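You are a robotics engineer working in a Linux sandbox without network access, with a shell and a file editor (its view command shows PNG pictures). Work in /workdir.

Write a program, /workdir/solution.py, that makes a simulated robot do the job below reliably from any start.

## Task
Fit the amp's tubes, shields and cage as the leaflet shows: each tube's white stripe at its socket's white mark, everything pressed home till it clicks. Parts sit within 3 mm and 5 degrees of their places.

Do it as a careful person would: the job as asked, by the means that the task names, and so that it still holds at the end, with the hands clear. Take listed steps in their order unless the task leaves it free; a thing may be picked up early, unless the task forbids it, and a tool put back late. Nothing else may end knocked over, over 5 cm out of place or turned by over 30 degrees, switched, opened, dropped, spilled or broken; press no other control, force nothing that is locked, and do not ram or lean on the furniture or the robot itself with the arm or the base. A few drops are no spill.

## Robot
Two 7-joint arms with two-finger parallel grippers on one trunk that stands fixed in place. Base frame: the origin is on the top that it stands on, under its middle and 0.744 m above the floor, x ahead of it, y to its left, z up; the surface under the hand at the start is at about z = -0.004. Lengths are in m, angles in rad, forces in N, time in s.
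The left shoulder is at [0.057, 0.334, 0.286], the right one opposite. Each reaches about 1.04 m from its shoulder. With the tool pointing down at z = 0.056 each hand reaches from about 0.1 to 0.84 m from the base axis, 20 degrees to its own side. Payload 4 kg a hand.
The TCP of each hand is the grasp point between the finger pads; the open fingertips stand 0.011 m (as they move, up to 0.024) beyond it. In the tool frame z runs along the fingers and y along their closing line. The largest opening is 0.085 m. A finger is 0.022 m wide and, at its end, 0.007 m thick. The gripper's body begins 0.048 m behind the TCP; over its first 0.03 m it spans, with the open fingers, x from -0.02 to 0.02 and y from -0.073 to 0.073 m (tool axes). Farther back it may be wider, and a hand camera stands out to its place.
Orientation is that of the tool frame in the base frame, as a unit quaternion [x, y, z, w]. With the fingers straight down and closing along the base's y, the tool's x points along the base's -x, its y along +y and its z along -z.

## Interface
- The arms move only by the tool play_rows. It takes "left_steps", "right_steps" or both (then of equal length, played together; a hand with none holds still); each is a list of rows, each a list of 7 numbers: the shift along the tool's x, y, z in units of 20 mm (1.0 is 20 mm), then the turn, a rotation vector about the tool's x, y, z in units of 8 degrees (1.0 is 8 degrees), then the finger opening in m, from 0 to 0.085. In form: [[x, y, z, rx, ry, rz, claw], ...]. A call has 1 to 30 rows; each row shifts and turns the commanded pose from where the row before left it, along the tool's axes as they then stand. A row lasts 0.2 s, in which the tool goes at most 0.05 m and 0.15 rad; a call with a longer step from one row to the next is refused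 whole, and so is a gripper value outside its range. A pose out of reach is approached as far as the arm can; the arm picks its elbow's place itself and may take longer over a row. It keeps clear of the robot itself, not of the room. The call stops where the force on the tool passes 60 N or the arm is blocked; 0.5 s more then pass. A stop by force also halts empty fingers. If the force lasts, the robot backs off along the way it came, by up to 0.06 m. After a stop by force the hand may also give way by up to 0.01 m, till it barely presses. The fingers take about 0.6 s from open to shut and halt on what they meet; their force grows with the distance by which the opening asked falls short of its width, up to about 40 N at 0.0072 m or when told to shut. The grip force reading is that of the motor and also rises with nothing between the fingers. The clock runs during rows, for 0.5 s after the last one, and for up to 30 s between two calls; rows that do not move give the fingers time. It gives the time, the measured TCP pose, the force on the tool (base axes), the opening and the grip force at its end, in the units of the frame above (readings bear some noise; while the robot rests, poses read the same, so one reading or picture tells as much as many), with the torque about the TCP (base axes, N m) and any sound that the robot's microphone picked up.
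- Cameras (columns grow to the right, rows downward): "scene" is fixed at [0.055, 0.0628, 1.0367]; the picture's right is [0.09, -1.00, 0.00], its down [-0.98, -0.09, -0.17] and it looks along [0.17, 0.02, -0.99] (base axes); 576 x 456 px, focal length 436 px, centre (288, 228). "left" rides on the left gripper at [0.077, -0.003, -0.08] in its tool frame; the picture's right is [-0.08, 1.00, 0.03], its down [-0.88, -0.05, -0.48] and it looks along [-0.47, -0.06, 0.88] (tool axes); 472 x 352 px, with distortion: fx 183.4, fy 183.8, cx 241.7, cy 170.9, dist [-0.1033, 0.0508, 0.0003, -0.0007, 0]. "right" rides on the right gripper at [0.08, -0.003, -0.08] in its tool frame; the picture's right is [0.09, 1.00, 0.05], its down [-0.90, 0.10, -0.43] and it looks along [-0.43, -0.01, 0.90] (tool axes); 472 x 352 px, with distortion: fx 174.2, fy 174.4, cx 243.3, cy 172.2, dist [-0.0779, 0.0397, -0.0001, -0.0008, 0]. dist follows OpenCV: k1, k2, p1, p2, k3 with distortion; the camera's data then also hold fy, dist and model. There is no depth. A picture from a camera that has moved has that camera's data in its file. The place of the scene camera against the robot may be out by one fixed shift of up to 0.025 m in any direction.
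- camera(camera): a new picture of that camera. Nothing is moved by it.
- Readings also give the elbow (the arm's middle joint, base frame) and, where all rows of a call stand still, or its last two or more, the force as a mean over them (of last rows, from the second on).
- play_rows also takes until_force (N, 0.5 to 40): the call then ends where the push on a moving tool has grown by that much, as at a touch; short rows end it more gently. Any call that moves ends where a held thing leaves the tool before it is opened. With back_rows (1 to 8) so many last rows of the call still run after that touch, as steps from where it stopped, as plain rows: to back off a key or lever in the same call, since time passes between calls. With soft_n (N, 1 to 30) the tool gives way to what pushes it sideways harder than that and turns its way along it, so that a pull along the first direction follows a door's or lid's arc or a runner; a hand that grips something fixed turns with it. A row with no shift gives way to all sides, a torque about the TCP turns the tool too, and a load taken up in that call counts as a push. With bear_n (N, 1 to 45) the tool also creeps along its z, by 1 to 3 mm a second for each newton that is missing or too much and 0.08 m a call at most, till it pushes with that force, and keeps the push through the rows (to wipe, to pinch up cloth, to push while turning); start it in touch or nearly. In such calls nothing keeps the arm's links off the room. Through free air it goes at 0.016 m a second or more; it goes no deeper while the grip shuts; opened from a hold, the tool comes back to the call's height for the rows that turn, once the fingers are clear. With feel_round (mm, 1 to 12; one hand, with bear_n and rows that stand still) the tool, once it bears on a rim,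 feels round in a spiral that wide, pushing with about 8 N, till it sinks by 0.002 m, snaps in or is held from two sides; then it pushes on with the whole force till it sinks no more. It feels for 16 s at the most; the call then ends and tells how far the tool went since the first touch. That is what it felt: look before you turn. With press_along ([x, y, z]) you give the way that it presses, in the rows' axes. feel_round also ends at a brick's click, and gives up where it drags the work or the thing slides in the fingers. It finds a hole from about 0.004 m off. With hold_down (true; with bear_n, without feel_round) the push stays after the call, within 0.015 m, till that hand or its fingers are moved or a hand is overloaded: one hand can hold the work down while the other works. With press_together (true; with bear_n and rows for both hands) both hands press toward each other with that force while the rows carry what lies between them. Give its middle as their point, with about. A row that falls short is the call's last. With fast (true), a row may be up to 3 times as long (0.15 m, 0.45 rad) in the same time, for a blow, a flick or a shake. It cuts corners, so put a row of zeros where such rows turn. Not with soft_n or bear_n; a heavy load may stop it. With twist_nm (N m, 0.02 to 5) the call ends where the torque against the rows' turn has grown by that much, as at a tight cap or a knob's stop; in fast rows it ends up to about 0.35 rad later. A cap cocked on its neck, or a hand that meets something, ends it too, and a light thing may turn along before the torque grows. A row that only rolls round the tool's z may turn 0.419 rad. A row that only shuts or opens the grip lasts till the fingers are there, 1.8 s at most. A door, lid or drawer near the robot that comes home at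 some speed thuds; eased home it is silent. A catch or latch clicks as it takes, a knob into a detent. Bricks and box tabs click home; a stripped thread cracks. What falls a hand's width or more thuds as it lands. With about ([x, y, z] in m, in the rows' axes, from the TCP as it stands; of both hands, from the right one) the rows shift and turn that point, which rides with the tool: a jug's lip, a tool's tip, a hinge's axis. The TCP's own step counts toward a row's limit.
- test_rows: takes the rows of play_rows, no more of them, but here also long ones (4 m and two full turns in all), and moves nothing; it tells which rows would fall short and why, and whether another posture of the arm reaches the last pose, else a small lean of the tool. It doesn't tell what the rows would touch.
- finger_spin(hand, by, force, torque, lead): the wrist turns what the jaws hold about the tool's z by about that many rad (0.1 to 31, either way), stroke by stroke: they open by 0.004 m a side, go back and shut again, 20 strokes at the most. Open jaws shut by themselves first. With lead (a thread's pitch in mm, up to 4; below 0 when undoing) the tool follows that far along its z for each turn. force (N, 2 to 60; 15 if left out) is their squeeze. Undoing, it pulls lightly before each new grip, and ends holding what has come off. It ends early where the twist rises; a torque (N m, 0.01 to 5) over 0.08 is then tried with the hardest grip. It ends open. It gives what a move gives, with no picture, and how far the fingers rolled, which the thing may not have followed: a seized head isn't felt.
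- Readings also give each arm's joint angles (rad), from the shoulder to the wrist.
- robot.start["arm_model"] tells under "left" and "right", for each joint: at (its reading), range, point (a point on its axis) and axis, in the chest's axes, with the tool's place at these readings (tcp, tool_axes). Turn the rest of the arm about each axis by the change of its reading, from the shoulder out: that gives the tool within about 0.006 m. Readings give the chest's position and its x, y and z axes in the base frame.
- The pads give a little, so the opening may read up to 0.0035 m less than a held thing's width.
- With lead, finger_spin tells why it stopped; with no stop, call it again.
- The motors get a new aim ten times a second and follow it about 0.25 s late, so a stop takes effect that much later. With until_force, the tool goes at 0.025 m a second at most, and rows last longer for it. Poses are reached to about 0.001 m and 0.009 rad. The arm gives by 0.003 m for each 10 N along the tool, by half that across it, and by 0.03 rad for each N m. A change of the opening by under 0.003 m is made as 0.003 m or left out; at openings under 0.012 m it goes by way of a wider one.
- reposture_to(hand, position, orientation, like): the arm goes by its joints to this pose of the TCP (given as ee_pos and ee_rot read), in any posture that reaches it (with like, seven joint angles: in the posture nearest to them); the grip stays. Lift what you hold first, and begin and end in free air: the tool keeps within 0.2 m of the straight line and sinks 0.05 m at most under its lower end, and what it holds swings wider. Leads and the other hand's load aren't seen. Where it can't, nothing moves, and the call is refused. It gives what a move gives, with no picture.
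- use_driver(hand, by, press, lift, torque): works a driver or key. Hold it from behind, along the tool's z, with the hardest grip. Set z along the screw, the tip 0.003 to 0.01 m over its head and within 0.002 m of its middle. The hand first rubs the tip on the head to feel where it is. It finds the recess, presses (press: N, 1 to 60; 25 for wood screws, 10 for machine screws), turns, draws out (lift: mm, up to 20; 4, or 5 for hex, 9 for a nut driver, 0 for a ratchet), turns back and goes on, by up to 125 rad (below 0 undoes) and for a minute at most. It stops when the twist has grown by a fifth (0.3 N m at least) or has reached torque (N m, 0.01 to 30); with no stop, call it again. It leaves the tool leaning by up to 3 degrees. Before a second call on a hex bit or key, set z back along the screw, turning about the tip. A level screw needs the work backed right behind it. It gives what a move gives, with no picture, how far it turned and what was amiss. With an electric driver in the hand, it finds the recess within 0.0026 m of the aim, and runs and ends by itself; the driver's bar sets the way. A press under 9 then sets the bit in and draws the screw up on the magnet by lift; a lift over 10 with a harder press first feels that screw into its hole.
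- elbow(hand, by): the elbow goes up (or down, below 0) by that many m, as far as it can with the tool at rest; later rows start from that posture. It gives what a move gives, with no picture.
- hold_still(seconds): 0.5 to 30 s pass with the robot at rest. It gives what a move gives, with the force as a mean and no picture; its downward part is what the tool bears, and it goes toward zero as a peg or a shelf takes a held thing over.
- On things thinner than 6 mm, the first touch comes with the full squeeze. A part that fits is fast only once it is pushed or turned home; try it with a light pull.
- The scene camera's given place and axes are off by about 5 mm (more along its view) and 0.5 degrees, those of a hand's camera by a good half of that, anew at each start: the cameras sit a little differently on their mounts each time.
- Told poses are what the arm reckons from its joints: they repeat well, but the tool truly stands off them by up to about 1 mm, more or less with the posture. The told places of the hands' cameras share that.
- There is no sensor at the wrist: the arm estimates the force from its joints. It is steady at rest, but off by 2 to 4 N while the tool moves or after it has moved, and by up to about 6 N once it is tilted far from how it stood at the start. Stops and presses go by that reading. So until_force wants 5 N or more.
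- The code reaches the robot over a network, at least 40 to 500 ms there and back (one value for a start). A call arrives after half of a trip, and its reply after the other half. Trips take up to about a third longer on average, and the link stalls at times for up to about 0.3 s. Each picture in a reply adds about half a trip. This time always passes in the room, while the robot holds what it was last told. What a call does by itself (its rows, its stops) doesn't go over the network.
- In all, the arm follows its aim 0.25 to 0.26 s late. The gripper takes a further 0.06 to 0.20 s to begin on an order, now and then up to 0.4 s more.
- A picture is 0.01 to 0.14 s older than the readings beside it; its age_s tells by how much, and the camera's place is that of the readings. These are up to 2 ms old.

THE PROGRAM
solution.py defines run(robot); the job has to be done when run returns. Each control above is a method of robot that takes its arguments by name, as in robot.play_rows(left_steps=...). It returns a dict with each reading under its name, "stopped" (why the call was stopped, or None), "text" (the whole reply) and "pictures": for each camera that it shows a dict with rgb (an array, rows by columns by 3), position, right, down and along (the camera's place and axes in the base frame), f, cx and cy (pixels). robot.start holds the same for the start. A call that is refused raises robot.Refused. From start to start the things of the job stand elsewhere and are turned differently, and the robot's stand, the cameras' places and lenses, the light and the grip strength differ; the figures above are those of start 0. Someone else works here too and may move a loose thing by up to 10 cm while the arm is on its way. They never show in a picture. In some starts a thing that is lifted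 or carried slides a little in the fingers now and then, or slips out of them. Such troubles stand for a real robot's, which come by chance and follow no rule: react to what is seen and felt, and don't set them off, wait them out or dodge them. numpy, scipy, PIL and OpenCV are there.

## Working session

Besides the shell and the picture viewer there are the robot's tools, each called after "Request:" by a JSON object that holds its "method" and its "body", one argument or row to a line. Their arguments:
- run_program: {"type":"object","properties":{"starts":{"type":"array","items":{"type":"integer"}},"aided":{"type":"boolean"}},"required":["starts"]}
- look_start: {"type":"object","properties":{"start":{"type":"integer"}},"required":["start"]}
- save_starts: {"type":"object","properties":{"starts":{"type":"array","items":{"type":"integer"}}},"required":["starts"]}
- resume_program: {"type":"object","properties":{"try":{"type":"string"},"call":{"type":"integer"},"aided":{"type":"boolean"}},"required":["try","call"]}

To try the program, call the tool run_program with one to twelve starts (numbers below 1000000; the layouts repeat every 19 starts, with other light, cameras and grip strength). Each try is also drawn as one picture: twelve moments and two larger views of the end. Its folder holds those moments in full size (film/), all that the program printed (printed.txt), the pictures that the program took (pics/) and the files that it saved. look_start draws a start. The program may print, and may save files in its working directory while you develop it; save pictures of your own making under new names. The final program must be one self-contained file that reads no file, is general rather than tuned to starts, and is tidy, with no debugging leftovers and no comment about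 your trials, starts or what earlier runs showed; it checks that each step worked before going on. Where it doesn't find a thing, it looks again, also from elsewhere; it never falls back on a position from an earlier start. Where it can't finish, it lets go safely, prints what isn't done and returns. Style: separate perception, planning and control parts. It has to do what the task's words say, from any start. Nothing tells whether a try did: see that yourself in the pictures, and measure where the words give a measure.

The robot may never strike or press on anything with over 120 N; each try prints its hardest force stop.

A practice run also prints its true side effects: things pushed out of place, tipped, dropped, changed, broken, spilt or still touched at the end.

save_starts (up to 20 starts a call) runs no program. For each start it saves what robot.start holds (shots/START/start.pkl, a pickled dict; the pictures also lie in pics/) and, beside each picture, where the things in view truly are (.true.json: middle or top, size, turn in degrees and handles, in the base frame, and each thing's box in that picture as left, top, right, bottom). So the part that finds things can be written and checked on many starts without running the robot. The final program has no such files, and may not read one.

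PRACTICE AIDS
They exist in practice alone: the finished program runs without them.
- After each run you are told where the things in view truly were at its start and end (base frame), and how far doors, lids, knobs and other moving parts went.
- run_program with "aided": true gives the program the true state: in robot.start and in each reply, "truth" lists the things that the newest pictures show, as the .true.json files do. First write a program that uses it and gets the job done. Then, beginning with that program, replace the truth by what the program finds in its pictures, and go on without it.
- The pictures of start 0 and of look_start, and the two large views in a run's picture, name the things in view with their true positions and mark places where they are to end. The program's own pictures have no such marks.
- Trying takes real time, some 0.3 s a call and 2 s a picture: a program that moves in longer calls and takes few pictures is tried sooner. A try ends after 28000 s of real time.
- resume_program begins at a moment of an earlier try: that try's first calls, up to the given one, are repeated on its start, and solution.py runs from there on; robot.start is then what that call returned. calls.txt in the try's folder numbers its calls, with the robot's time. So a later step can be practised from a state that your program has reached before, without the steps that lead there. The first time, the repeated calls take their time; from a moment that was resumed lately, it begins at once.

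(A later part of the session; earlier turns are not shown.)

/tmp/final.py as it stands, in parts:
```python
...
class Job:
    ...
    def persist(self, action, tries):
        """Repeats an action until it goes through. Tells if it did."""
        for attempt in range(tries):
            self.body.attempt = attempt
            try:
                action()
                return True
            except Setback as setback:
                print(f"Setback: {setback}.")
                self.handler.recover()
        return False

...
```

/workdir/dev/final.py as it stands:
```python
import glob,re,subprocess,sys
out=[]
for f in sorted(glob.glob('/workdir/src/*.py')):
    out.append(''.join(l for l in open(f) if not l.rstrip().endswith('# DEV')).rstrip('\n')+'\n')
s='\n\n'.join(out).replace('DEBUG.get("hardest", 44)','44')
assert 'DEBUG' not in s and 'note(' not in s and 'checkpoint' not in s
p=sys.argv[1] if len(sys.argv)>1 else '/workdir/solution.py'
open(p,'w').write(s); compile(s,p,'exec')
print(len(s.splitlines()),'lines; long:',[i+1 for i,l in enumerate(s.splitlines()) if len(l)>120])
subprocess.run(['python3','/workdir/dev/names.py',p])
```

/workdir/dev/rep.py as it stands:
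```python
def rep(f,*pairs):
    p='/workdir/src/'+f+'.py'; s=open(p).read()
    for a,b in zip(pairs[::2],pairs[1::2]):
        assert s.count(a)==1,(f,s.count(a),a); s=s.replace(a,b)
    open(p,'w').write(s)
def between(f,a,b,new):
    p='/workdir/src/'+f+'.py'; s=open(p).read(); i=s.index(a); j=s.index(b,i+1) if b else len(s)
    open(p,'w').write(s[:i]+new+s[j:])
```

Request:
{"method": "run_program", "body": {
  "starts": [94,96,97,98,100,105],
  "aided": true
}}

```text
start 94: the program ran to its end; ended at 698 s after 277 calls; force stops 0; side effects: none; picture: runs/043_start94/film.png
truly, at the start (base frame, m): preamp tube middle [0.223, 0.215, 0.008], turned 86.0 degrees; preamp tube middle [0.464, 0.196, 0.008], turned -85.0 degrees; power tube middle [0.381, 0.253, 0.052], turned 55.0 degrees; rectifier tube middle [0.237, 0.106, 0.01], turned -30.0 degrees; tube shield middle [0.217, -0.161, 0.012], turned -89.0 degrees; tube shield middle [0.189, -0.325, 0.012], turned -10.0 degrees; tube cage middle [0.425, -0.34, 0.021], turned 83.0 degrees; amp chassis middle [0.364, 0.012, 0.062], turned -88.0 degrees; leaflet middle [0.624, 0.028, 0.115], turned -89.0 degrees; tube holder middle [0.349, 0.256, 0.004], turned -94.0 degrees; black tone knob middle [0.398, 0.373, 0.0], turned -77.0 degrees; black tone knob middle [0.287, 0.351, 0.0], turned -66.0 degrees; gold volume knob middle [0.339, 0.42, 0.0], turned -114.0 degrees
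truly, at the end (base frame, m): preamp tube middle [0.145, 0.183, 0.008], turned 147.0 degrees; power tube middle [0.381, 0.253, 0.052], turned 55.0 degrees; rectifier tube middle [0.237, 0.106, 0.01], turned -30.0 degrees; tube shield middle [0.217, -0.161, 0.012], turned -89.0 degrees; tube shield middle [0.189, -0.325, 0.012], turned -10.0 degrees; tube cage middle [0.425, -0.34, 0.021], turned 83.0 degrees; tube holder middle [0.349, 0.256, 0.004], turned -94.0 degrees; black tone knob middle [0.287, 0.351, 0.0], turned -66.0 degrees; amp chassis middle [0.364, 0.012, 0.062], turned -88.0 degrees; gold volume knob middle [0.241, 0.4, 0.0], turned -132.0 degrees; gold volume knob middle [0.339, 0.42, 0.0], turned -114.0 degrees; black tone knob middle [0.398, 0.373, 0.0], turned -77.0 degrees; soapbar pickup middle [0.202, 0.484, 0.006], turned -14.0 degrees; soapbar pickup middle [0.282, 0.484, 0.006], turned -10.0 degrees
preamp tube e1] [w-0.2 f0 z-1 e1] [w-0.2 f0 z-1 e1] [w-0.6 f0 z-2 e1] [w-0.6 f0 z-2 e4] [w-0.2 f0 z-1 e1] [w-0.6 f0 z-2 e1] [w-0.2 f0 z0

start 96: the program ran to its end; ended at 720 s after 273 calls; force stops 0; side effects: none; picture: runs/043_start96/film.png
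truly, at the start (base frame, m): preamp tube middle [0.221, 0.229, 0.011], turned -82.0 degrees; preamp tube middle [0.537, 0.166, 0.011], turned -16.0 degrees; power tube middle [0.452, 0.203, 0.012], turned 45.0 degrees; rectifier tube middle [0.37, 0.189, 0.013], turned -80.0 degrees; tube shield middle [0.168, -0.172, 0.015], turned -83.0 degrees; tube shield middle [0.191, -0.298, 0.015], turned 30.0 degrees; tube cage middle [0.337, -0.325, 0.024], turned 167.0 degrees; tube holder middle [0.398, 0.124, 0.008], turned -87.0 degrees; black tone knob middle [0.495, 0.239, 0.004], turned -52.0 degrees; leaflet middle [0.569, -0.163, 0.119], turned -97.0 degrees; gold volume knob middle [0.364, 0.25, 0.004], turned -125.0 degrees; amp chassis middle [0.362, -0.094, 0.063], turned -96.0 degrees; black tone knob middle [0.34, 0.293, 0.004], turned -105.0 degrees; soapbar pickup middle [0.491, 0.354, 0.01], turned -50.0 degrees; soapbar pickup middle [0.407, 0.394, 0.01], turned -2.0 degrees; gold volume knob middle [0.231, 0.316, 0.004], turned -74.0 degrees
truly, at the end (base frame, m): preamp tube middle [0.221, 0.229, 0.011], turned -82.0 degrees; preamp tube middle [0.599, 0.086, 0.011], turned 14.0 degrees; power tube middle [0.452, 0.203, 0.012], turned 45.0 degrees; rectifier tube middle [0.37, 0.189, 0.013], turned -80.0 degrees; tube shield middle [0.168, -0.172, 0.015], turned -83.0 degrees; tube shield middle [0.191, -0.298, 0.015], turned 30.0 degrees; tube cage middle [0.337, -0.325, 0.024], turned 167.0 degrees; black tone knob middle [0.495, 0.239, 0.004], turned -52.0 degrees; tube holder middle [0.398, 0.124, 0.008], turned -87.0 degrees; soapbar pickup middle [0.491, 0.354, 0.01], turned -50.0 degrees; gold volume knob middle [0.364, 0.25, 0.004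], turned -125.0 degrees; black tone knob middle [0.34, 0.293, 0.004], turned -105.0 degrees; leaflet middle [0.569, -0.163, 0.119], turned -97.0 degrees; amp chassis middle [0.362, -0.094, 0.063], turned -96.0 degrees; soapbar pickup middle [0.407, 0.394, 0.01], turned -2.0 degrees; gold volume knob middle [0.231, 0.316, 0.004], turned -74.0 degrees
preamp tube e2] [w0.1 f0 z-0 e1] [w0.1 f0 z-2 e0] [w0.1 f0 z-0 e2] [w0.1 f0 z0 e2] [w0.1 f0 z-2 e1] [w0.1 f0 z0 e1] [w0.1 f0 z-0

start 97: the program ran to its end; ended at 1100 s after 426 calls; force stops 0; side effects: none; picture: runs/043_start97/film.png
truly, at the start (base frame, m): preamp tube middle [0.213, 0.35, 0.006], turned -90.0 degrees; preamp tube middle [0.47, 0.286, 0.036], turned -147.0 degrees; power tube middle [0.413, 0.295, 0.045], turned 178.0 degrees; rectifier tube middle [0.528, 0.277, 0.049], turned -3.0 degrees; tube shield middle [0.105, -0.12, 0.01], turned 60.0 degrees; tube shield middle [0.112, -0.212, 0.01], turned 39.0 degrees; tube cage middle [0.376, -0.154, 0.017], turned 19.0 degrees; amp chassis middle [0.39, 0.076, 0.054], turned -96.0 degrees; tube holder middle [0.442, 0.291, 0.002], turned -99.0 degrees; black tone knob middle [0.541, 0.433, 0.0], turned -52.0 degrees; gold volume knob middle [0.483, 0.461, 0.0], turned -51.0 degrees; leaflet middle [0.64, 0.05, 0.117], turned -96.0 degrees; black tone knob middle [0.35, 0.499, 0.0], turned -72.0 degrees; soapbar pickup middle [0.412, 0.534, 0.006], turned 3.0 degrees; soapbar pickup middle [0.512, 0.56, 0.006], turned -34.0 degrees; gold volume knob middle [0.258, 0.489, 0.0], turned -89.0 degrees
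truly, at the end (base frame, m): preamp tube middle [0.213, 0.35, 0.006], turned -90.0 degrees; preamp tube middle [0.47, 0.286, 0.036], turned -147.0 degrees; power tube middle [0.164, 0.208, 0.007], turned 87.0 degrees; rectifier tube middle [0.528, 0.277, 0.049], turned -3.0 degrees; tube shield middle [0.105, -0.12, 0.01], turned 60.0 degrees; tube shield middle [0.112, -0.212, 0.01], turned 39.0 degrees; tube cage middle [0.376, -0.154, 0.017], turned 19.0 degrees; amp chassis middle [0.39, 0.076, 0.054], turned -96.0 degrees; tube holder middle [0.442, 0.291, 0.002], turned -99.0 degrees; gold volume knob middle [0.258, 0.489, 0.0], turned -89.0 degrees; black tone knob middle [0.35, 0.499, 0.0], turned -72.0 degrees; soapbar pickup middle [0.301, 0.576, 0.006], turned -20.0 degrees; soapbar pickup middle [0.412, 0.534, 0.006], turned 3.0 degrees
power tube e2] [w0.3 f0 z-0 e1] [w-0.3 f0 z-2 e1] [w-0.3 f0 z-1 e0] [w-0.3 f1 z-0 e1] [w0.3 f0 z-2 e1] [w-0.3 f0 z-1 e1] [w-0.3 f0 z-2

start 98: the program ran to its end; ended at 711 s after 275 calls; force stops 0; side effects: none; picture: runs/043_start98/film.png
truly, at the start (base frame, m): preamp tube middle [0.184, 0.128, 0.01], turned -79.0 degrees; preamp tube middle [0.424, 0.236, 0.01], turned -73.0 degrees; power tube middle [0.381, 0.271, 0.012], turned -47.0 degrees; rectifier tube middle [0.324, 0.177, 0.058], turned -28.0 degrees; tube shield middle [0.144, -0.128, 0.015], turned 147.0 degrees; tube shield middle [0.215, -0.327, 0.015], turned -125.0 degrees; tube cage middle [0.402, -0.381, 0.023], turned 18.0 degrees; leaflet middle [0.611, -0.088, 0.121], turned -98.0 degrees; amp chassis middle [0.379, -0.069, 0.064], turned -101.0 degrees; tube holder middle [0.356, 0.176, 0.007], turned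 -92.0 degrees; gold volume knob middle [0.276, 0.285, 0.003], turned -40.0 degrees; gold volume knob middle [0.398, 0.329, 0.003], turned -87.0 degrees
truly, at the end (base frame, m): preamp tube middle [0.184, 0.128, 0.01], turned -79.0 degrees; preamp tube middle [0.478, 0.276, 0.01], turned -11.0 degrees; power tube middle [0.381, 0.271, 0.012], turned -47.0 degrees; rectifier tube middle [0.324, 0.177, 0.058], turned -28.0 degrees; tube shield middle [0.144, -0.128, 0.015], turned 147.0 degrees; tube shield middle [0.215, -0.327, 0.015], turned -125.0 degrees; tube cage middle [0.402, -0.381, 0.023], turned 18.0 degrees; black tone knob middle [0.513, 0.337, 0.003], turned -105.0 degrees; gold volume knob middle [0.398, 0.329, 0.003], turned -87.0 degrees; soapbar pickup middle [0.413, 0.407, 0.009], turned -1.0 degrees; soapbar pickup middle [0.504, 0.429, 0.009], turned -10.0 degrees; black tone knob middle [0.341, 0.364, 0.003], turned -143.0 degrees; tube holder middle [0.356, 0.176, 0.007], turned -92.0 degrees; gold volume knob middle [0.276, 0.285, 0.003], turned -40.0 degrees; soapbar pickup middle [0.276, 0.436, 0.009], turned -61.0 degrees; amp chassis middle [0.379, -0.069, 0.064], turned -101.0 degrees
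preamp tube e1] [w0.5 f0 z-2 e2] [w0.5 f0 z-1 e1] [w0.5 f0 z-1 e2] [w0.5 f0 z-1 e1] [w0.5 f0 z-0 e1] [w0.5 f0 z0 e1] [w0.5 f0 z0

start 100: the program ran to its end; ended at 671 s after 267 calls; force stops 0; side effects: none; picture: runs/043_start100/film.png
truly, at the start (base frame, m): preamp tube middle [0.166, 0.313, 0.008], turned -167.0 degrees; preamp tube middle [0.424, 0.369, 0.008], turned 90.0 degrees; power tube middle [0.395, 0.288, 0.048], turned 27.0 degrees; rectifier tube middle [0.309, 0.247, 0.01], turned -100.0 degrees; tube shield middle [0.183, -0.004, 0.012], turned -162.0 degrees; tube shield middle [0.257, -0.221, 0.012], turned -85.0 degrees; tube cage middle [0.409, -0.272, 0.02], turned -64.0 degrees; tube holder middle [0.366, 0.293, 0.004], turned -100.0 degrees; amp chassis middle [0.36, 0.007, 0.057], turned -92.0 degrees; leaflet middle [0.594, 0.017, 0.123], turned -94.0 degrees; black tone knob middle [0.408, 0.412, 0.001], turned -106.0 degrees; gold volume knob middle [0.344, 0.41, 0.001], turned -86.0 degrees; soapbar pickup middle [0.483, 0.473, 0.007], turned -31.0 degrees; black tone knob middle [0.301, 0.379, 0.001], turned -72.0 degrees; soapbar pickup middle [0.354, 0.518, 0.007], turned 8.0 degrees; soapbar pickup middle [0.254, 0.498, 0.007], turned 12.0 degrees
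truly, at the end (base frame, m): preamp tube middle [0.166, 0.313, 0.008], turned -167.0 degrees; preamp tube middle [0.485, 0.34, 0.008], turned -119.0 degrees; power tube middle [0.395, 0.288, 0.048], turned 27.0 degrees; rectifier tube middle [0.309, 0.247, 0.01], turned -100.0 degrees; tube shield middle [0.183, -0.004, 0.012], turned -162.0 degrees; tube shield middle [0.257, -0.221, 0.012], turned -85.0 degrees; tube cage middle [0.409, -0.272, 0.02], turned -64.0 degrees; black tone knob middle [0.408, 0.412, 0.001], turned -106.0 degrees; tube holder middle [0.366, 0.293, 0.004], turned -100.0 degrees; soapbar pickup middle [0.483, 0.473, 0.007], turned -31.0 degrees; gold volume knob middle [0.344, 0.41, 0.001], turned -86.0 degrees; black tone knob middle [0.301, 0.379, 0.001], turned -72.0 degrees; soapbar pickup middle [0.354, 0.518, 0.007], turned 8.0 degrees; gold volume knob middle [0.202, 0.464, 0.001], turned -50.0 degrees; leaflet middle [0.594, 0.017, 0.123], turned -94.0 degrees; amp chassis middle [0.36, 0.007, 0.057], turned -92.0 degrees
preamp tube e1] [w0.5 f0 z-1 e0] [w0.5 f0 z-2 e1] [w0.5 f0 z-3 e1] [w1.3 f2 z-1 e2] [w-0.3 f0 z-2 e3] [w-0.3 f0 z-2 e3] [w-0.3 f0 z-3

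start 105: the program ran to its end; ended at 690 s after 266 calls; force stops 0; side effects: none; picture: runs/043_start105/film.png
truly, at the start (base frame, m): preamp tube middle [0.371, 0.164, 0.009], turned 87.0 degrees; power tube middle [0.271, 0.291, 0.01], turned 83.0 degrees; rectifier tube middle [0.19, 0.254, 0.01], turned 104.0 degrees; tube shield middle [0.185, -0.2, 0.013], turned -115.0 degrees; tube shield middle [0.205, -0.339, 0.013], turned -7.0 degrees; tube cage middle [0.344, -0.279, 0.02], turned 166.0 degrees; leaflet middle [0.534, -0.057, 0.127], turned -85.0 degrees; amp chassis middle [0.312, -0.006, 0.058], turned -88.0 degrees; tube holder middle [0.241, 0.221, 0.005], turned -73.0 degrees; black tone knob middle [0.384, 0.374, 0.002], turned -99.0 degrees; gold volume knob middle [0.291, 0.338, 0.002], turned -126.0 degrees; black tone knob middle [0.243, 0.363, 0.002], turned -65.0 degrees
truly, at the end (base frame, m): preamp tube middle [0.102, 0.192, 0.009], turned 156.0 degrees; preamp tube middle [0.371, 0.164, 0.009], turned 87.0 degrees; power tube middle [0.466, 0.241, 0.01], turned -99.0 degrees; rectifier tube middle [0.19, 0.254, 0.01], turned 104.0 degrees; tube shield middle [0.185, -0.2, 0.013], turned -115.0 degrees; tube shield middle [0.205, -0.339, 0.013], turned -7.0 degrees; tube cage middle [0.344, -0.279, 0.02], turned 166.0 degrees; black tone knob middle [0.384, 0.374, 0.002], turned -99.0 degrees; gold volume knob middle [0.291, 0.338, 0.002], turned -126.0 degrees; tube holder middle [0.241, 0.221, 0.005], turned -73.0 degrees; soapbar pickup middle [0.396, 0.467, 0.007], turned -37.0 degrees; black tone knob middle [0.243, 0.363, 0.002], turned -65.0 degrees; amp chassis middle [0.312, -0.006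, 0.058], turned -88.0 degrees; soapbar pickup middle [0.27, 0.456, 0.007], turned 13.0 degrees; leaflet middle [0.534, -0.057, 0.127], turned -85.0 degrees; gold volume knob middle [0.174, 0.382, 0.002], turned -101.0 degrees
power tube e2] [w-0.1 f0 z-1 e4] [w-0.1 f0 z-1 e1] [w-0.1 f0 z-1 e3] [w-0.1 f0 z-0 e3] [w-0.4 f0 z0 e1] [w-0.4 f0 z1 e1] [w0.3 f2 z-2
```

```bash
cd /workdir && python3 - <<'E'
exec(open('dev/rep.py').read())
rep('u_job','''        """Repeats an action until it goes through. Tells if it did."""''','''        """Repeats an action until it goes through. Tells if it did. A fit that breaks down is a setback too."""''',
'except Setback as setback:','except (Setback, ValueError, cv2.error) as setback:')
E
python3 dev/final.py && cp solution.py dev/final_044.py && diff dev/final_041.py solution.py; grep -nE "DEV|DEBUG|note\(|checkpoint|open\(" solution.py
```

```text
undefined {}
unused {}
long []
3111 lines; long: []
2251a2252,2261
> def shoved(part, bench, shoves):
>     """Where the shoves leave a part, and the solids round it. Only the first of them may be the holder's."""
>     after = bench.with_holder_moved(shoves[0].motions[-1]) if shoves and shoves[0].part is None else bench
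>     part = after.loose[bench.loose.index(part)]
>     solids = room(after, 0) + after.solids(part)
>     if shoves and shoves[-1].part is not None:
>         part = shoves[-1].part.moved(shoves[-1].motions[-1])
>     return part, solids
> 
> 
2253c2263,2266
<     """The first step of the least sliding of the holder and of the part that makes it easy to grasp."""
---
>     """The first step of the least sliding of the holder and of the part that makes it easy to grasp.
> 
>     The part is slid twice only where once won't do.
>     """
2267,2281c2280,2293
<     queue = [[]] + [[shove] for shove in holder_shoves(bench, part, holder_shift)]
<     for _ in range(2500):
<         if not queue:
<             break
<         shoves = queue.pop(np.argmin([sum(shove.cost for shove in shoves) for shoves in queue]))
<         after = bench.with_holder_moved(shoves[0].motions[-1]) if shoves and shoves[0].part is None else bench
<         moved = after.loose[bench.loose.index(part)]
<         solids = room(after, 0) + after.solids(moved)
<         if shoves and shoves[-1].part is not None:
<             moved = moved.moved(shoves[-1].motions[-1])
<         elif is_loose and not (shoves and part.kind is CAGE):
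<             queue += [shoves + [shove] for shove in part_shoves(moved, stances, solids)]
<         then = shoves and plan_grasp([grasp.moved(moved.frame) for grasp in easy], stances, solids, least=0.0025)
<         if then and then.cost < 2.9 and all(map(is_feasible, shoves)):
<             return shoves[0]
---
>     beginnings = [[]] + [[shove] for shove in holder_shoves(bench, part, holder_shift)]
>     for slides in (1, 2):
>         queue, spent = beginnings, []
>         while queue and len(spent) < 2500:
>             shoves = queue.pop(np.argmin([sum(shove.cost for shove in shoves) for shoves in queue]))
>             moved, solids = shoved(part, bench, shoves)
>             if sum(shove.part is not None for shove in shoves) == slides:
>                 spent.append(shoves)
>             elif is_loose and not (shoves and part.kind is CAGE):
>                 queue += [shoves + [shove] for shove in part_shoves(moved, stances, solids)]
>             then = shoves and plan_grasp([grasp.moved(moved.frame) for grasp in easy], stances, solids, least=0.0025)
>             if then and then.cost < 2.9 and all(map(is_feasible, shoves)):
>                 return shoves[0]
>         beginnings = spent[::len(spent) // 60 + 1]
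2719c2731,2735
<         """Slides the holder or a part. Fingertips that press on the cage stir it, so that it follows their turn."""
---
>         """Slides the holder or a part.
> 
>         Fingertips that press on the cage stir it, so that it follows their turn. They spread before they rise,
>         since a round part may have wedged between them.
>         """
2735c2751,2753
<             body.shift(hand, EZ * 0.018, 0.004)
---
>             body.shift(hand, EZ * 0.007, 0.004)
>             body.grip(hand, shove.grasp.opening + 0.008)
>             body.shift(hand, EZ * 0.012, 0.004)
3026c3044
<         """Repeats an action until it goes through. Tells if it did."""
---
>         """Repeats an action until it goes through. Tells if it did. A fit that breaks down is a setback too."""
3032c3050
<             except Setback as setback:
---
>             except (Setback, ValueError, cv2.error) as setback:
```

Request:
{"method": "run_program", "body": {
  "starts": [106,107,108,109,110,111,112,113,114,115,116,124]
}}

```text
start 106: the program ran to its end; ended at 2058 s after 886 calls; force stops 0; side effects: none; picture: runs/044_start106/film.png
truly, at the start (base frame, m): preamp tube middle [0.272, 0.304, 0.009], turned 52.0 degrees; preamp tube middle [0.484, 0.273, 0.009], turned 162.0 degrees; power tube middle [0.375, 0.327, 0.01], turned -129.0 degrees; rectifier tube middle [0.314, 0.191, 0.011], turned -95.0 degrees; tube shield middle [0.216, -0.136, 0.034], turned -70.0 degrees; tube shield middle [0.214, -0.263, 0.014], turned -4.0 degrees; tube cage middle [0.443, -0.293, 0.022], turned 79.0 degrees; amp chassis middle [0.363, 0.005, 0.061], turned -88.0 degrees; leaflet middle [0.614, 0.014, 0.132], turned -88.0 degrees; tube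 holder middle [0.342, 0.24, 0.006], turned -88.0 degrees; black tone knob middle [0.3, 0.348, 0.002], turned -128.0 degrees; black tone knob middle [0.403, 0.387, 0.002], turned -88.0 degrees; gold volume knob middle [0.341, 0.385, 0.002], turned -88.0 degrees; soapbar pickup middle [0.402, 0.465, 0.008], turned 48.0 degrees; soapbar pickup middle [0.308, 0.459, 0.008], turned 32.0 degrees; gold volume knob middle [0.174, 0.345, 0.002], turned -90.0 degrees
truly, at the end (base frame, m): preamp tube middle [0.33, 0.117, 0.098], turned -88.0 degrees; preamp tube middle [0.333, 0.051, 0.098], turned -88.0 degrees; power tube middle [0.336, -0.032, 0.107], turned -88.0 degrees; rectifier tube middle [0.338, -0.095, 0.111], turned -88.0 degrees; tube shield middle [0.33, 0.117, 0.1], turned 142.0 degrees; tube shield middle [0.333, 0.051, 0.1], turned 152.0 degrees; tube cage middle [0.337, -0.064, 0.115], turned 92.0 degrees; soapbar pickup middle [0.402, 0.465, 0.008], turned 48.0 degrees; soapbar pickup middle [0.308, 0.459, 0.008], turned 32.0 degrees; black tone knob middle [0.3, 0.348, 0.002], turned -128.0 degrees; tube holder middle [0.329, 0.252, 0.006], turned -108.0 degrees; soapbar pickup middle [0.207, 0.467, 0.008], turned -13.0 degrees; gold volume knob middle [0.174, 0.345, 0.002], turned -90.0 degrees
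Setback: the preamp tube is not where it was expected.
All parts have clicked home.

start 107: the program ran to its end; ended at 2121 s after 859 calls; force stops 0; side effects: none; picture: runs/044_start107/film.png
truly, at the start (base frame, m): preamp tube middle [0.163, 0.248, 0.008], turned -140.0 degrees; preamp tube middle [0.391, 0.311, 0.008], turned -108.0 degrees; power tube middle [0.328, 0.274, 0.048], turned -8.0 degrees; rectifier tube middle [0.274, 0.358, 0.009], turned 100.0 degrees; tube shield middle [0.094, -0.102, 0.012], turned 132.0 degrees; tube shield middle [0.185, -0.181, 0.012], turned -143.0 degrees; tube cage middle [0.379, -0.181, 0.02], turned 1.0 degrees; amp chassis middle [0.342, 0.047, 0.057], turned -85.0 degrees; tube holder middle [0.299, 0.277, 0.004], turned -98.0 degrees; gold volume knob middle [0.348, 0.397, 0.002], turned -56.0 degrees; leaflet middle [0.579, -0.015, 0.128], turned -88.0 degrees; black tone knob middle [0.376, 0.454, 0.002], turned -75.0 degrees; black tone knob middle [0.23, 0.412, 0.002], turned -78.0 degrees; soapbar pickup middle [0.34, 0.538, 0.007], turned 23.0 degrees; soapbar pickup middle [0.261, 0.51, 0.007], turned -6.0 degrees
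truly, at the end (base frame, m): power tube middle [0.318, 0.01, 0.1], turned -85.0 degrees; rectifier tube middle [0.322, -0.048, 0.103], turned -85.0 degrees; tube shield middle [0.312, 0.088, 0.093], turned 139.0 degrees; tube shield middle [0.307, 0.149, 0.093], turned 14.0 degrees; tube cage middle [0.32, -0.019, 0.107], turned -85.0 degrees; gold volume knob middle [0.348, 0.397, 0.002], turned -56.0 degrees; black tone knob middle [0.376, 0.454, 0.002], turned -75.0 degrees; soapbar pickup middle [0.34, 0.538, 0.007], turned 23.0 degrees; soapbar pickup middle [0.261, 0.51, 0.007], turned -6.0 degrees; black tone knob middle [0.23, 0.412, 0.002], turned -78.0 degrees; tube holder middle [0.297, 0.26, 0.004], turned -98.0 degrees; soapbar pickup middle [0.179, 0.542, 0.007], turned 7.0 degrees; gold volume knob middle [0.134, 0.457, 0.002], turned -93.0 degrees
Setback: the leaflet is not in sight.
Setback: the rectifier has slid in the fingers.
All parts have clicked home.

start 108: the program ran to its end; ended at 2145 s after 1024 calls; force stops 0; side effects: none; picture: runs/044_start108/film.png
truly, at the start (base frame, m): preamp tube middle [0.136, 0.21, 0.008], turned -59.0 degrees; preamp tube middle [0.271, 0.406, 0.008], turned -123.0 degrees; power tube middle [0.218, 0.322, 0.05], turned -46.0 degrees; rectifier tube middle [0.28, 0.325, 0.054], turned -3.0 degrees; tube shield middle [0.149, -0.026, 0.012], turned -42.0 degrees; tube shield middle [0.095, -0.165, 0.012], turned 96.0 degrees; tube cage middle [0.584, -0.117, 0.02], turned 80.0 degrees; leaflet middle [0.548, 0.245, 0.119], turned -87.0 degrees; amp chassis middle [0.336, 0.096, 0.06], turned -85.0 degrees; black tone knob middle [0.369, 0.414, 0.0], turned -99.0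 degrees; soapbar pickup middle [0.37, 0.522, 0.005], turned 13.0 degrees; gold volume knob middle [0.307, 0.463, 0.0], turned -110.0 degrees; tube holder middle [0.249, 0.324, 0.004], turned -88.0 degrees; soapbar pickup middle [0.253, 0.543, 0.005], turned 65.0 degrees; black tone knob middle [0.223, 0.453, 0.0], turned -102.0 degrees
truly, at the end (base frame, m): preamp tube middle [0.298, 0.206, 0.097], turned -87.0 degrees; preamp tube middle [0.303, 0.14, 0.097], turned -85.0 degrees; power tube middle [0.309, 0.056, 0.106], turned -85.0 degrees; rectifier tube middle [0.314, -0.006, 0.11], turned -89.0 degrees; tube shield middle [0.298, 0.206, 0.099], turned -144.0 degrees; tube shield middle [0.303, 0.14, 0.099], turned 151.0 degrees; tube cage middle [0.311, 0.025, 0.114], turned -86.0 degrees; black tone knob middle [0.369, 0.414, 0.0], turned -99.0 degrees; leaflet middle [0.548, 0.245, 0.119], turned -87.0 degrees; gold volume knob middle [0.307, 0.463, 0.0], turned -110.0 degrees; soapbar pickup middle [0.37, 0.522, 0.005], turned 13.0 degrees; tube holder middle [0.249, 0.324, 0.004], turned -88.0 degrees; black tone knob middle [0.223, 0.453, 0.0], turned -102.0 degrees; soapbar pickup middle [0.253, 0.543, 0.005], turned 65.0 degrees; gold volume knob middle [0.177, 0.429, 0.0], turned -128.0 degrees; patch plug middle [0.197, -0.555, -0.001], turned -85.0 degrees
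All parts have clicked home.

start 109: the program ran to its end; ended at 2170 s after 990 calls; force stops 0; side effects: none; picture: runs/044_start109/film.png
truly, at the start (base frame, m): preamp tube middle [0.129, 0.153, 0.012], turned -61.0 degrees; preamp tube middle [0.453, 0.249, 0.011], turned -99.0 degrees; power tube middle [0.29, 0.185, 0.051], turned 60.0 degrees; rectifier tube middle [0.229, 0.233, 0.013], turned -97.0 degrees; tube shield middle [0.158, -0.162, 0.015], turned 68.0 degrees; tube shield middle [0.226, -0.339, 0.015], turned -150.0 degrees; tube cage middle [0.463, -0.326, 0.023], turned 93.0 degrees; leaflet middle [0.594, 0.025, 0.121], turned -88.0 degrees; amp chassis middle [0.369, -0.048, 0.059], turned -86.0 degrees; tube holder middle [0.267, 0.167, 0.008], turned -53.0 degrees; black tone knob middle [0.39, 0.305, 0.006], turned -47.0 degrees; gold volume knob middle [0.339, 0.349, 0.006], turned -103.0 degrees; black tone knob middle [0.276, 0.342, 0.006], turned -97.0 degrees
truly, at the end (base frame, m): preamp tube middle [0.339, -0.007, 0.093], turned -84.0 degrees; preamp tube middle [0.335, 0.053, 0.093], turned -85.0 degrees; power tube middle [0.345, -0.084, 0.102], turned -85.0 degrees; rectifier tube middle [0.349, -0.141, 0.105], turned -85.0 degrees; tube shield middle [0.335, 0.053, 0.095], turned 94.0 degrees; tube shield middle [0.339, -0.007, 0.095], turned -26.0 degrees; tube cage middle [0.347, -0.112, 0.109], turned -86.0 degrees; soapbar pickup middle [0.398, 0.427, 0.011], turned 26.0 degrees; soapbar pickup middle [0.309, 0.436, 0.011], turned 3.0 degrees; gold volume knob middle [0.339, 0.349, 0.006], turned -103.0 degrees; black tone knob middle [0.39, 0.305, 0.006], turned -47.0 degrees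; black tone knob middle [0.276, 0.342, 0.006], turned -97.0 degrees; soapbar pickup middle [0.185, 0.433, 0.011], turned -22.0 degrees; gold volume knob middle [0.164, 0.337, 0.006], turned -64.0 degrees; tube holder middle [0.267, 0.167, 0.008], turned -53.0 degrees
Setback: the shield is not where it was expected.
All parts have clicked home.

start 110: the program ran to its end; ended at 2044 s after 903 calls; force stops 0; side effects: none; picture: runs/044_start110/film.png
truly, at the start (base frame, m): preamp tube middle [0.186, 0.222, 0.01], turned -106.0 degrees; preamp tube middle [0.455, 0.214, 0.01], turned 165.0 degrees; power tube middle [0.316, 0.272, 0.011], turned -92.0 degrees; rectifier tube middle [0.233, 0.303, 0.052], turned 61.0 degrees; tube shield middle [0.315, -0.197, 0.014], turned -19.0 degrees; tube shield middle [0.189, -0.223, 0.014], turned 108.0 degrees; tube cage middle [0.456, -0.269, 0.021], turned 16.0 degrees; leaflet middle [0.595, 0.054, 0.137], turned -86.0 degrees; black tone knob middle [0.401, 0.392, 0.004], turned -85.0 degrees; amp chassis middle [0.344, 0.036, 0.058], turned -86.0 degrees; tube holder middle [0.261, 0.309, 0.007], turned -79.0 degrees; gold volume knob middle [0.322, 0.416, 0.004], turned -113.0 degrees; soapbar pickup middle [0.371, 0.485, 0.01], turned -12.0 degrees; black tone knob middle [0.239, 0.39, 0.004], turned -39.0 degrees
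truly, at the end (base frame, m): preamp tube middle [0.31, 0.137, 0.091], turned -86.0 degrees; preamp tube middle [0.315, 0.077, 0.091], turned -86.0 degrees; power tube middle [0.32, 0.001, 0.099], turned -86.0 degrees; rectifier tube middle [0.324, -0.056, 0.103], turned -88.0 degrees; tube shield middle [0.31, 0.137, 0.093], turned 3.0 degrees; tube shield middle [0.315, 0.077, 0.093], turned 154.0 degrees; tube cage middle [0.322, -0.028, 0.107], turned -86.0 degrees; black tone knob middle [0.401, 0.392, 0.004], turned -85.0 degrees; tube holder middle [0.26, 0.309, 0.007], turned -59.0 degrees; gold volume knob middle [0.138, 0.365, 0.004], turned -105.0 degrees
Setback: the cage has missed its seat.
All parts have clicked home.

start 111: the program ran to its end; ended at 2015 s after 863 calls; force stops 0; side effects: none; picture: runs/044_start111/film.png
truly, at the start (base frame, m): preamp tube middle [0.296, 0.407, 0.006], turned 18.0 degrees; preamp tube middle [0.519, 0.414, 0.006], turned 119.0 degrees; power tube middle [0.367, 0.409, 0.007], turned -123.0 degrees; rectifier tube middle [0.341, 0.325, 0.047], turned 144.0 degrees; tube shield middle [0.108, 0.038, 0.01], turned -157.0 degrees; tube shield middle [0.134, -0.155, 0.01], turned 29.0 degrees; tube cage middle [0.37, -0.133, 0.017], turned -28.0 degrees; amp chassis middle [0.369, 0.098, 0.053], turned -90.0 degrees; leaflet middle [0.58, 0.051, 0.125], turned -91.0 degrees; soapbar pickup middle [0.364, 0.601, 0.006], turned 22.0 degrees; gold volume knob middle [0.378, 0.488, 0.0], turned -66.0 degrees; black tone knob middle [0.283, 0.518, 0.0], turned -123.0 degrees; soapbar pickup middle [0.263, 0.601, 0.006], turned 21.0 degrees; soapbar pickup middle [0.453, 0.588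, 0.006], turned 4.0 degrees; tube holder middle [0.369, 0.326, 0.003], turned -88.0 degrees; black tone knob middle [0.447, 0.424, 0.0], turned -70.0 degrees
truly, at the end (base frame, m): preamp tube middle [0.344, 0.141, 0.086], turned -90.0 degrees; preamp tube middle [0.344, 0.2, 0.086], turned -90.0 degrees; power tube middle [0.343, 0.065, 0.094], turned -90.0 degrees; rectifier tube middle [0.343, 0.009, 0.097], turned -89.0 degrees; tube shield middle [0.344, 0.141, 0.088], turned 138.0 degrees; tube shield middle [0.344, 0.2, 0.088], turned 11.0 degrees; tube cage middle [0.343, 0.037, 0.101], turned -91.0 degrees; tube holder middle [0.369, 0.326, 0.003], turned -88.0 degrees; black tone knob middle [0.447, 0.424, 0.0], turned -70.0 degrees; gold volume knob middle [0.378, 0.488, 0.0], turned -66.0 degrees; black tone knob middle [0.283, 0.518, 0.0], turned -123.0 degrees; soapbar pickup middle [0.453, 0.588, 0.006], turned 4.0 degrees; soapbar pickup middle [0.364, 0.601, 0.006], turned 22.0 degrees; gold volume knob middle [0.197, 0.488, 0.0], turned -137.0 degrees; soapbar pickup middle [0.263, 0.601, 0.006], turned 21.0 degrees; patch plug middle [0.176, -0.539, -0.001], turned -90.0 degrees
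Setback: the power tube has slid in the fingers.
Setback: the rectifier has slid in the fingers.
All parts have clicked home.

start 112: the program ran to its end; ended at 2429 s after 1029 calls; force stops 0; side effects: none; picture: runs/044_start112/film.png
truly, at the start (base frame, m): preamp tube middle [0.153, 0.16, 0.008], turned 134.0 degrees; preamp tube middle [0.447, 0.187, 0.008], turned -143.0 degrees; power tube middle [0.315, 0.273, 0.009], turned -102.0 degrees; rectifier tube middle [0.249, 0.163, 0.009], turned -95.0 degrees; tube shield middle [0.177, -0.12, 0.012], turned 67.0 degrees; tube shield middle [0.051, -0.204, 0.012], turned 68.0 degrees; tube cage middle [0.3, -0.335, 0.019], turned 148.0 degrees; amp chassis middle [0.344, -0.023, 0.056], turned -95.0 degrees; leaflet middle [0.577, -0.008, 0.129], turned -88.0 degrees; tube holder middle [0.306, 0.218, 0.004], turned -88.0 degrees; black tone knob middle [0.361, 0.35, 0.002], turned -82.0 degrees; black tone knob middle [0.262, 0.329, 0.002], turned -113.0 degrees; gold volume knob middle [0.314, 0.389, 0.002], turned -132.0 degrees; soapbar pickup middle [0.399, 0.448, 0.008], turned 17.0 degrees; gold volume knob middle [0.196, 0.34, 0.002], turned -72.0 degrees
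truly, at the end (base frame, m): preamp tube middle [0.325, 0.084, 0.09], turned -95.0 degrees; preamp tube middle [0.321, 0.023, 0.09], turned -95.0 degrees; power tube middle [0.315, -0.054, 0.099], turned -95.0 degrees; rectifier tube middle [0.31, -0.113, 0.102], turned -94.0 degrees; tube shield middle [0.325, 0.084, 0.092], turned -40.0 degrees; tube shield middle [0.321, 0.023, 0.092], turned 5.0 degrees; tube cage middle [0.312, -0.083, 0.107], turned -95.0 degrees; soapbar pickup middle [0.399, 0.448, 0.008], turned 17.0 degrees; black tone knob middle [0.361, 0.35, 0.002], turned -82.0 degrees; gold volume knob middle [0.314, 0.389, 0.002], turned -132.0 degrees; soapbar pickup middle [0.275, 0.472, 0.008], turned 3.0 degrees; black tone knob middle [0.262, 0.329, 0.002], turned -113.0 degrees; gold volume knob middle [0.196, 0.34, 0.002], turned -72.0 degrees; tube holder middle [0.285, 0.228, 0.004], turned -98.0 degrees; soapbar pickup middle [0.185, 0.475, 0.008], turned -42.0 degrees
Setback: the left arm was stopped: stopped (left hand): the held thing left the tool; the commanded pose is now the measured one.
The shield has slipped out of the left hand.
All parts have clicked home.

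start 113: the program ran to its end; ended at 6667 s after 2790 calls; force stops 0; side effects: none; picture: runs/044_start113/film.png
truly, at the start (base frame, m): preamp tube middle [0.159, 0.216, 0.008], turned 55.0 degrees; preamp tube middle [0.46, 0.196, 0.008], turned -89.0 degrees; power tube middle [0.381, 0.253, 0.052], turned 55.0 degrees; rectifier tube middle [0.211, 0.074, 0.01], turned -31.0 degrees; tube shield middle [0.217, -0.161, 0.012], turned -89.0 degrees; tube shield middle [0.189, -0.325, 0.012], turned -10.0 degrees; tube cage middle [0.425, -0.34, 0.021], turned 83.0 degrees; tube holder middle [0.349, 0.256, 0.004], turned -94.0 degrees; leaflet middle [0.624, 0.028, 0.115], turned -89.0 degrees; black tone knob middle [0.398, 0.373, 0.0], turned -77.0 degrees; amp chassis middle [0.364, 0.012, 0.062], turned -88.0 degrees; black tone knob middle [0.287, 0.351, 0.0], turned -66.0 degrees; gold volume knob middle [0.339, 0.42, 0.0], turned -114.0 degrees; soapbar pickup middle [0.45, 0.51, 0.006], turned -42.0 degrees; soapbar pickup middle [0.282, 0.484, 0.006], turned -10.0 degrees
truly, at the end (base frame, m): preamp tube middle [0.33, 0.127, 0.099], turned -88.0 degrees; preamp tube middle [0.333, 0.059, 0.099], turned -87.0 degrees; power tube middle [0.336, -0.027, 0.109], turned -87.0 degrees; rectifier tube middle [0.338, -0.091, 0.113], turned -88.0 degrees; tube shield middle [0.33, 0.127, 0.102], turned 91.0 degrees; tube shield middle [0.087, 0.263, 0.012], turned -76.0 degrees; tube cage middle [0.425, -0.34, 0.021], turned 83.0 degrees; black tone knob middle [0.398, 0.373, 0.0], turned -77.0 degrees; gold volume knob middle [0.339, 0.42, 0.0], turned -114.0 degrees; soapbar pickup middle [0.282, 0.484, 0.006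], turned -10.0 degrees; soapbar pickup middle [0.45, 0.51, 0.006], turned -42.0 degrees; tube holder middle [0.353, 0.257, 0.004], turned -74.0 degrees; gold volume knob middle [0.241, 0.4, 0.0], turned -132.0 degrees; soapbar pickup middle [0.202, 0.484, 0.006], turned -14.0 degrees
Setback: the left hand was stopped as it turned: stopped in row 5 (left hand): the held thing left the tool; the commanded pose is now the measured one.
The shield has slipped out of the left hand.
Setback: the right arm was stopped: stopped (right hand): the held thing left the tool; the commanded pose is now the measured one.
The shield has slipped out of the right hand.
Setback: the left arm was stopped: stopped (left hand): the held thing left the tool; the commanded pose is now the measured one.
The shield has slipped out of the left hand.
Setback: the left arm was stopped: stopped (left hand): the held thing left the tool; the commanded pose is now the measured one.
The shield has slipped out of the left hand.
Setback: there is no room to grasp the shield.
Setback: there is no room to grasp the shield.
Setback: there is no room to grasp the shield.
Setback: there is no room to grasp the shield.
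Setback: there is no room to grasp the shield.
Setback: there is no room to grasp the shield.
Setback: there is no room to grasp the shield.
Setback: there is no room to grasp the shield.
Setback: there is no room to grasp the shield.
Setback: there is no room to grasp the shield.
Setback: there is no room to grasp the shield.
Setback: there is no room to grasp the shield.
Setback: there is no room to grasp the shield.
Setback: there is no room to grasp the shield.
Setback: there is no room to grasp the shield.
Setback: there is no room to grasp the shield.
Setback: there is no room to grasp the shield.
Setback: there is no room to grasp the shield.
Setback: there is no room to grasp the shield.
Setback: there is no room to grasp the shield.
Setback: there is no room to grasp the shield.
Not fitted: shield, cage

start 114: the program ran to its end; ended at 3627 s after 1478 calls; force stops 0; side effects: none; picture: runs/044_start114/film.png
truly, at the start (base frame, m): preamp tube middle [0.181, 0.216, 0.01], turned -36.0 degrees; preamp tube middle [0.475, 0.299, 0.01], turned 171.0 degrees; power tube middle [0.383, 0.22, 0.011], turned -112.0 degrees; rectifier tube middle [0.305, 0.272, 0.052], turned 63.0 degrees; tube shield middle [0.223, -0.033, 0.014], turned 39.0 degrees; tube shield middle [0.167, -0.234, 0.014], turned -9.0 degrees; tube cage middle [0.417, -0.272, 0.021], turned 111.0 degrees; amp chassis middle [0.394, 0.014, 0.057], turned -90.0 degrees; black tone knob middle [0.437, 0.385, 0.004], turned -61.0 degrees; tube holder middle [0.332, 0.278, 0.007], turned -78.0 degrees; leaflet middle [0.619, 0.025, 0.126], turned -90.0 degrees; gold volume knob middle [0.343, 0.424, 0.004], turned -95.0 degrees; black tone knob middle [0.288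, 0.412, 0.004], turned -110.0 degrees; soapbar pickup middle [0.307, 0.501, 0.011], turned 13.0 degrees; soapbar pickup middle [0.376, 0.541, 0.011], turned 41.0 degrees; gold volume knob middle [0.194, 0.417, 0.004], turned -122.0 degrees
truly, at the end (base frame, m): preamp tube middle [0.368, 0.116, 0.09], turned -90.0 degrees; preamp tube middle [0.368, 0.056, 0.09], turned -88.0 degrees; power tube middle [0.368, -0.019, 0.099], turned -90.0 degrees; rectifier tube middle [0.368, -0.076, 0.102], turned -92.0 degrees; tube shield middle [0.368, 0.116, 0.092], turned 30.0 degrees; tube shield middle [0.368, 0.056, 0.092], turned 149.0 degrees; tube cage middle [0.368, -0.048, 0.106], turned 90.0 degrees; gold volume knob middle [0.343, 0.424, 0.004], turned -95.0 degrees; black tone knob middle [0.437, 0.385, 0.004], turned -61.0 degrees; black tone knob middle [0.288, 0.412, 0.004], turned -110.0 degrees; tube holder middle [0.332, 0.278, 0.007], turned -78.0 degrees; patch plug middle [0.254, -0.617, 0.003], turned -84.0 degrees
Setback: the stripe of the preamp tube is not seen at its mark.
Setback: the power tube is not seen on its seat.
Setback: the left arm refused a move: it found no way there; nothing moved.
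Setback: the left arm refused a move: it found no way there; nothing moved.
Setback: the left arm refused a move: it found no way there; nothing moved.
Setback: the left arm refused a move: it found no way there; nothing moved.
Setback: the left arm refused a move: it found no way there; nothing moved.
All parts have clicked home.

start 115: the program ran to its end; ended at 1666 s after 781 calls; force stops 0; side effects: none; picture: runs/044_start115/film.png
truly, at the start (base frame, m): preamp tube middle [0.225, 0.231, 0.011], turned -82.0 degrees; preamp tube middle [0.536, 0.167, 0.011], turned -16.0 degrees; power tube middle [0.46, 0.232, 0.012], turned 54.0 degrees; rectifier tube middle [0.363, 0.194, 0.013], turned 87.0 degrees; tube shield middle [0.168, -0.172, 0.015], turned -83.0 degrees; tube shield middle [0.191, -0.298, 0.015], turned 30.0 degrees; tube cage middle [0.337, -0.325, 0.024], turned 167.0 degrees; leaflet middle [0.569, -0.163, 0.119], turned -97.0 degrees; tube holder middle [0.398, 0.124, 0.008], turned -87.0 degrees; amp chassis middle [0.362, -0.094, 0.063], turned -96.0 degrees; black tone knob middle [0.495, 0.239, 0.004], turned -52.0 degrees; gold volume knob middle [0.364, 0.25, 0.004], turned -125.0 degrees; black tone knob middle [0.34, 0.293, 0.004], turned -105.0 degrees; soapbar pickup middle [0.491, 0.354, 0.01], turned -50.0 degrees; soapbar pickup middle [0.407, 0.394, 0.01], turned -2.0 degrees; gold volume knob middle [0.231, 0.316, 0.004], turned -74.0 degrees
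truly, at the end (base frame, m): preamp tube middle [0.339, -0.045, 0.099], turned -96.0 degrees; preamp tube middle [0.345, 0.02, 0.099], turned -96.0 degrees; power tube middle [0.331, -0.127, 0.108], turned -96.0 degrees; rectifier tube middle [0.324, -0.188, 0.111], turned -96.0 degrees; tube shield middle [0.345, 0.02, 0.101], turned -5.0 degrees; tube shield middle [0.339, -0.045, 0.101], turned 55.0 degrees; tube cage middle [0.327, -0.157, 0.116], turned -96.0 degrees; soapbar pickup middle [0.407, 0.394, 0.01], turned -2.0 degrees; soapbar pickup middle [0.491, 0.354, 0.01], turned -50.0 degrees; black tone knob middle [0.34, 0.293, 0.004], turned -105.0 degrees; gold volume knob middle [0.364, 0.25, 0.004], turned -125.0 degrees; gold volume knob middle [0.231, 0.316, 0.004], turned -74.0 degrees; black tone knob middle [0.495, 0.239, 0.004], turned -52.0 degrees; leaflet middle [0.569, -0.163, 0.119], turned -97.0 degrees; amp chassis middle [0.362, -0.094, 0.063], turned -96.0 degrees; tube holder middle [0.398, 0.124, 0.008], turned -87.0 degrees
All parts have clicked home.

start 116: the program ran to its end; ended at 2363 s after 966 calls; force stops 0; side effects: none; picture: runs/044_start116/film.png
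truly, at the start (base frame, m): preamp tube middle [0.221, 0.351, 0.006], turned -90.0 degrees; preamp tube middle [0.47, 0.286, 0.036], turned -147.0 degrees; power tube middle [0.413, 0.295, 0.045], turned 178.0 degrees; rectifier tube middle [0.528, 0.277, 0.049], turned -3.0 degrees; tube shield middle [0.105, -0.12, 0.01], turned 60.0 degrees; tube shield middle [0.112, -0.212, 0.01], turned 39.0 degrees; tube cage middle [0.376, -0.154, 0.017], turned 19.0 degrees; amp chassis middle [0.39, 0.076, 0.054], turned -96.0 degrees; black tone knob middle [0.541, 0.433, 0.0], turned -52.0 degrees; gold volume knob middle [0.483, 0.461, 0.0], turned -51.0 degrees; tube holder middle [0.442, 0.291, 0.002], turned -99.0 degrees; soapbar pickup middle [0.512, 0.56, 0.006], turned -34.0 degrees; soapbar pickup middle [0.412, 0.534, 0.006], turned 3.0 degrees; leaflet middle [0.64, 0.05, 0.117], turned -96.0 degrees; black tone knob middle [0.35, 0.499, 0.0], turned -72.0 degrees; soapbar pickup middle [0.301, 0.576, 0.006], turned -20.0 degrees
truly, at the end (base frame, m): preamp tube middle [0.368, 0.123, 0.088], turned -96.0 degrees; preamp tube middle [0.375, 0.183, 0.088], turned -96.0 degrees; power tube middle [0.36, 0.045, 0.097], turned -96.0 degrees; rectifier tube middle [0.354, -0.012, 0.1], turned -95.0 degrees; tube shield middle [0.375, 0.183, 0.09], turned -36.0 degrees; tube shield middle [0.368, 0.123, 0.09], turned -44.0 degrees; tube cage middle [0.357, 0.017, 0.104], turned -96.0 degrees; black tone knob middle [0.35, 0.499, 0.0], turned -72.0 degrees; gold volume knob middle [0.483, 0.461, 0.0], turned -51.0 degrees; tube holder middle [0.441, 0.29, 0.002], turned -99.0 degrees; soapbar pickup middle [0.412, 0.534, 0.006], turned 3.0 degrees; gold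 volume knob middle [0.258, 0.489, 0.0], turned -89.0 degrees; black tone knob middle [0.541, 0.433, 0.0], turned -52.0 degrees; soapbar pickup middle [0.301, 0.576, 0.006], turned -20.0 degrees; soapbar pickup middle [0.512, 0.56, 0.006], turned -34.0 degrees
Setback: the left arm was stopped: stopped (left hand): the held thing left the tool; the commanded pose is now the measured one.
The shield has slipped out of the left hand.
Setback: lifting the cage was stopped: stopped in row 6 (right hand): the held thing left the tool; the commanded pose is now the measured one.
The cage has slipped out of the right hand.
All parts have clicked home.

start 124: the program ran to its end; ended at 2137 s after 992 calls; force stops 0; side effects: none; picture: runs/044_start124/film.png
truly, at the start (base frame, m): preamp tube middle [0.102, 0.192, 0.009], turned 156.0 degrees; preamp tube middle [0.379, 0.174, 0.009], turned -120.0 degrees; power tube middle [0.269, 0.295, 0.01], turned 86.0 degrees; rectifier tube middle [0.187, 0.253, 0.01], turned 104.0 degrees; tube shield middle [0.185, -0.2, 0.013], turned -115.0 degrees; tube shield middle [0.205, -0.339, 0.013], turned -7.0 degrees; tube cage middle [0.344, -0.279, 0.02], turned 166.0 degrees; leaflet middle [0.534, -0.057, 0.127], turned -85.0 degrees; tube holder middle [0.241, 0.221, 0.005], turned -73.0 degrees; black tone knob middle [0.384, 0.374, 0.002], turned -99.0 degrees; amp chassis middle [0.312, -0.006, 0.058], turned -88.0 degrees; gold volume knob middle [0.291, 0.338, 0.002], turned -126.0 degrees; black tone knob middle [0.243, 0.363, 0.002], turned -65.0 degrees; soapbar pickup middle [0.396, 0.467, 0.007], turned -37.0 degrees; soapbar pickup middle [0.27, 0.456, 0.007], turned 13.0 degrees
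truly, at the end (base frame, m): power tube middle [0.286, -0.042, 0.102], turned -87.0 degrees; rectifier tube middle [0.288, -0.101, 0.105], turned -88.0 degrees; tube shield middle [0.282, 0.1, 0.095], turned -28.0 degrees; tube shield middle [0.284, 0.037, 0.095], turned -124.0 degrees; tube cage middle [0.287, -0.072, 0.109], turned 92.0 degrees; soapbar pickup middle [0.396, 0.467, 0.007], turned -37.0 degrees; black tone knob middle [0.384, 0.374, 0.002], turned -99.0 degrees; soapbar pickup middle [0.27, 0.456, 0.007], turned 13.0 degrees; black tone knob middle [0.243, 0.363, 0.002], turned -65.0 degrees; gold volume knob middle [0.174, 0.382, 0.002], turned -101.0 degrees; soapbar pickup middle [0.172, 0.491, 0.007], turned -1.0 degrees; tube holder middle [0.242, 0.221, 0.005], turned -53.0 degrees
All parts have clicked home.
```

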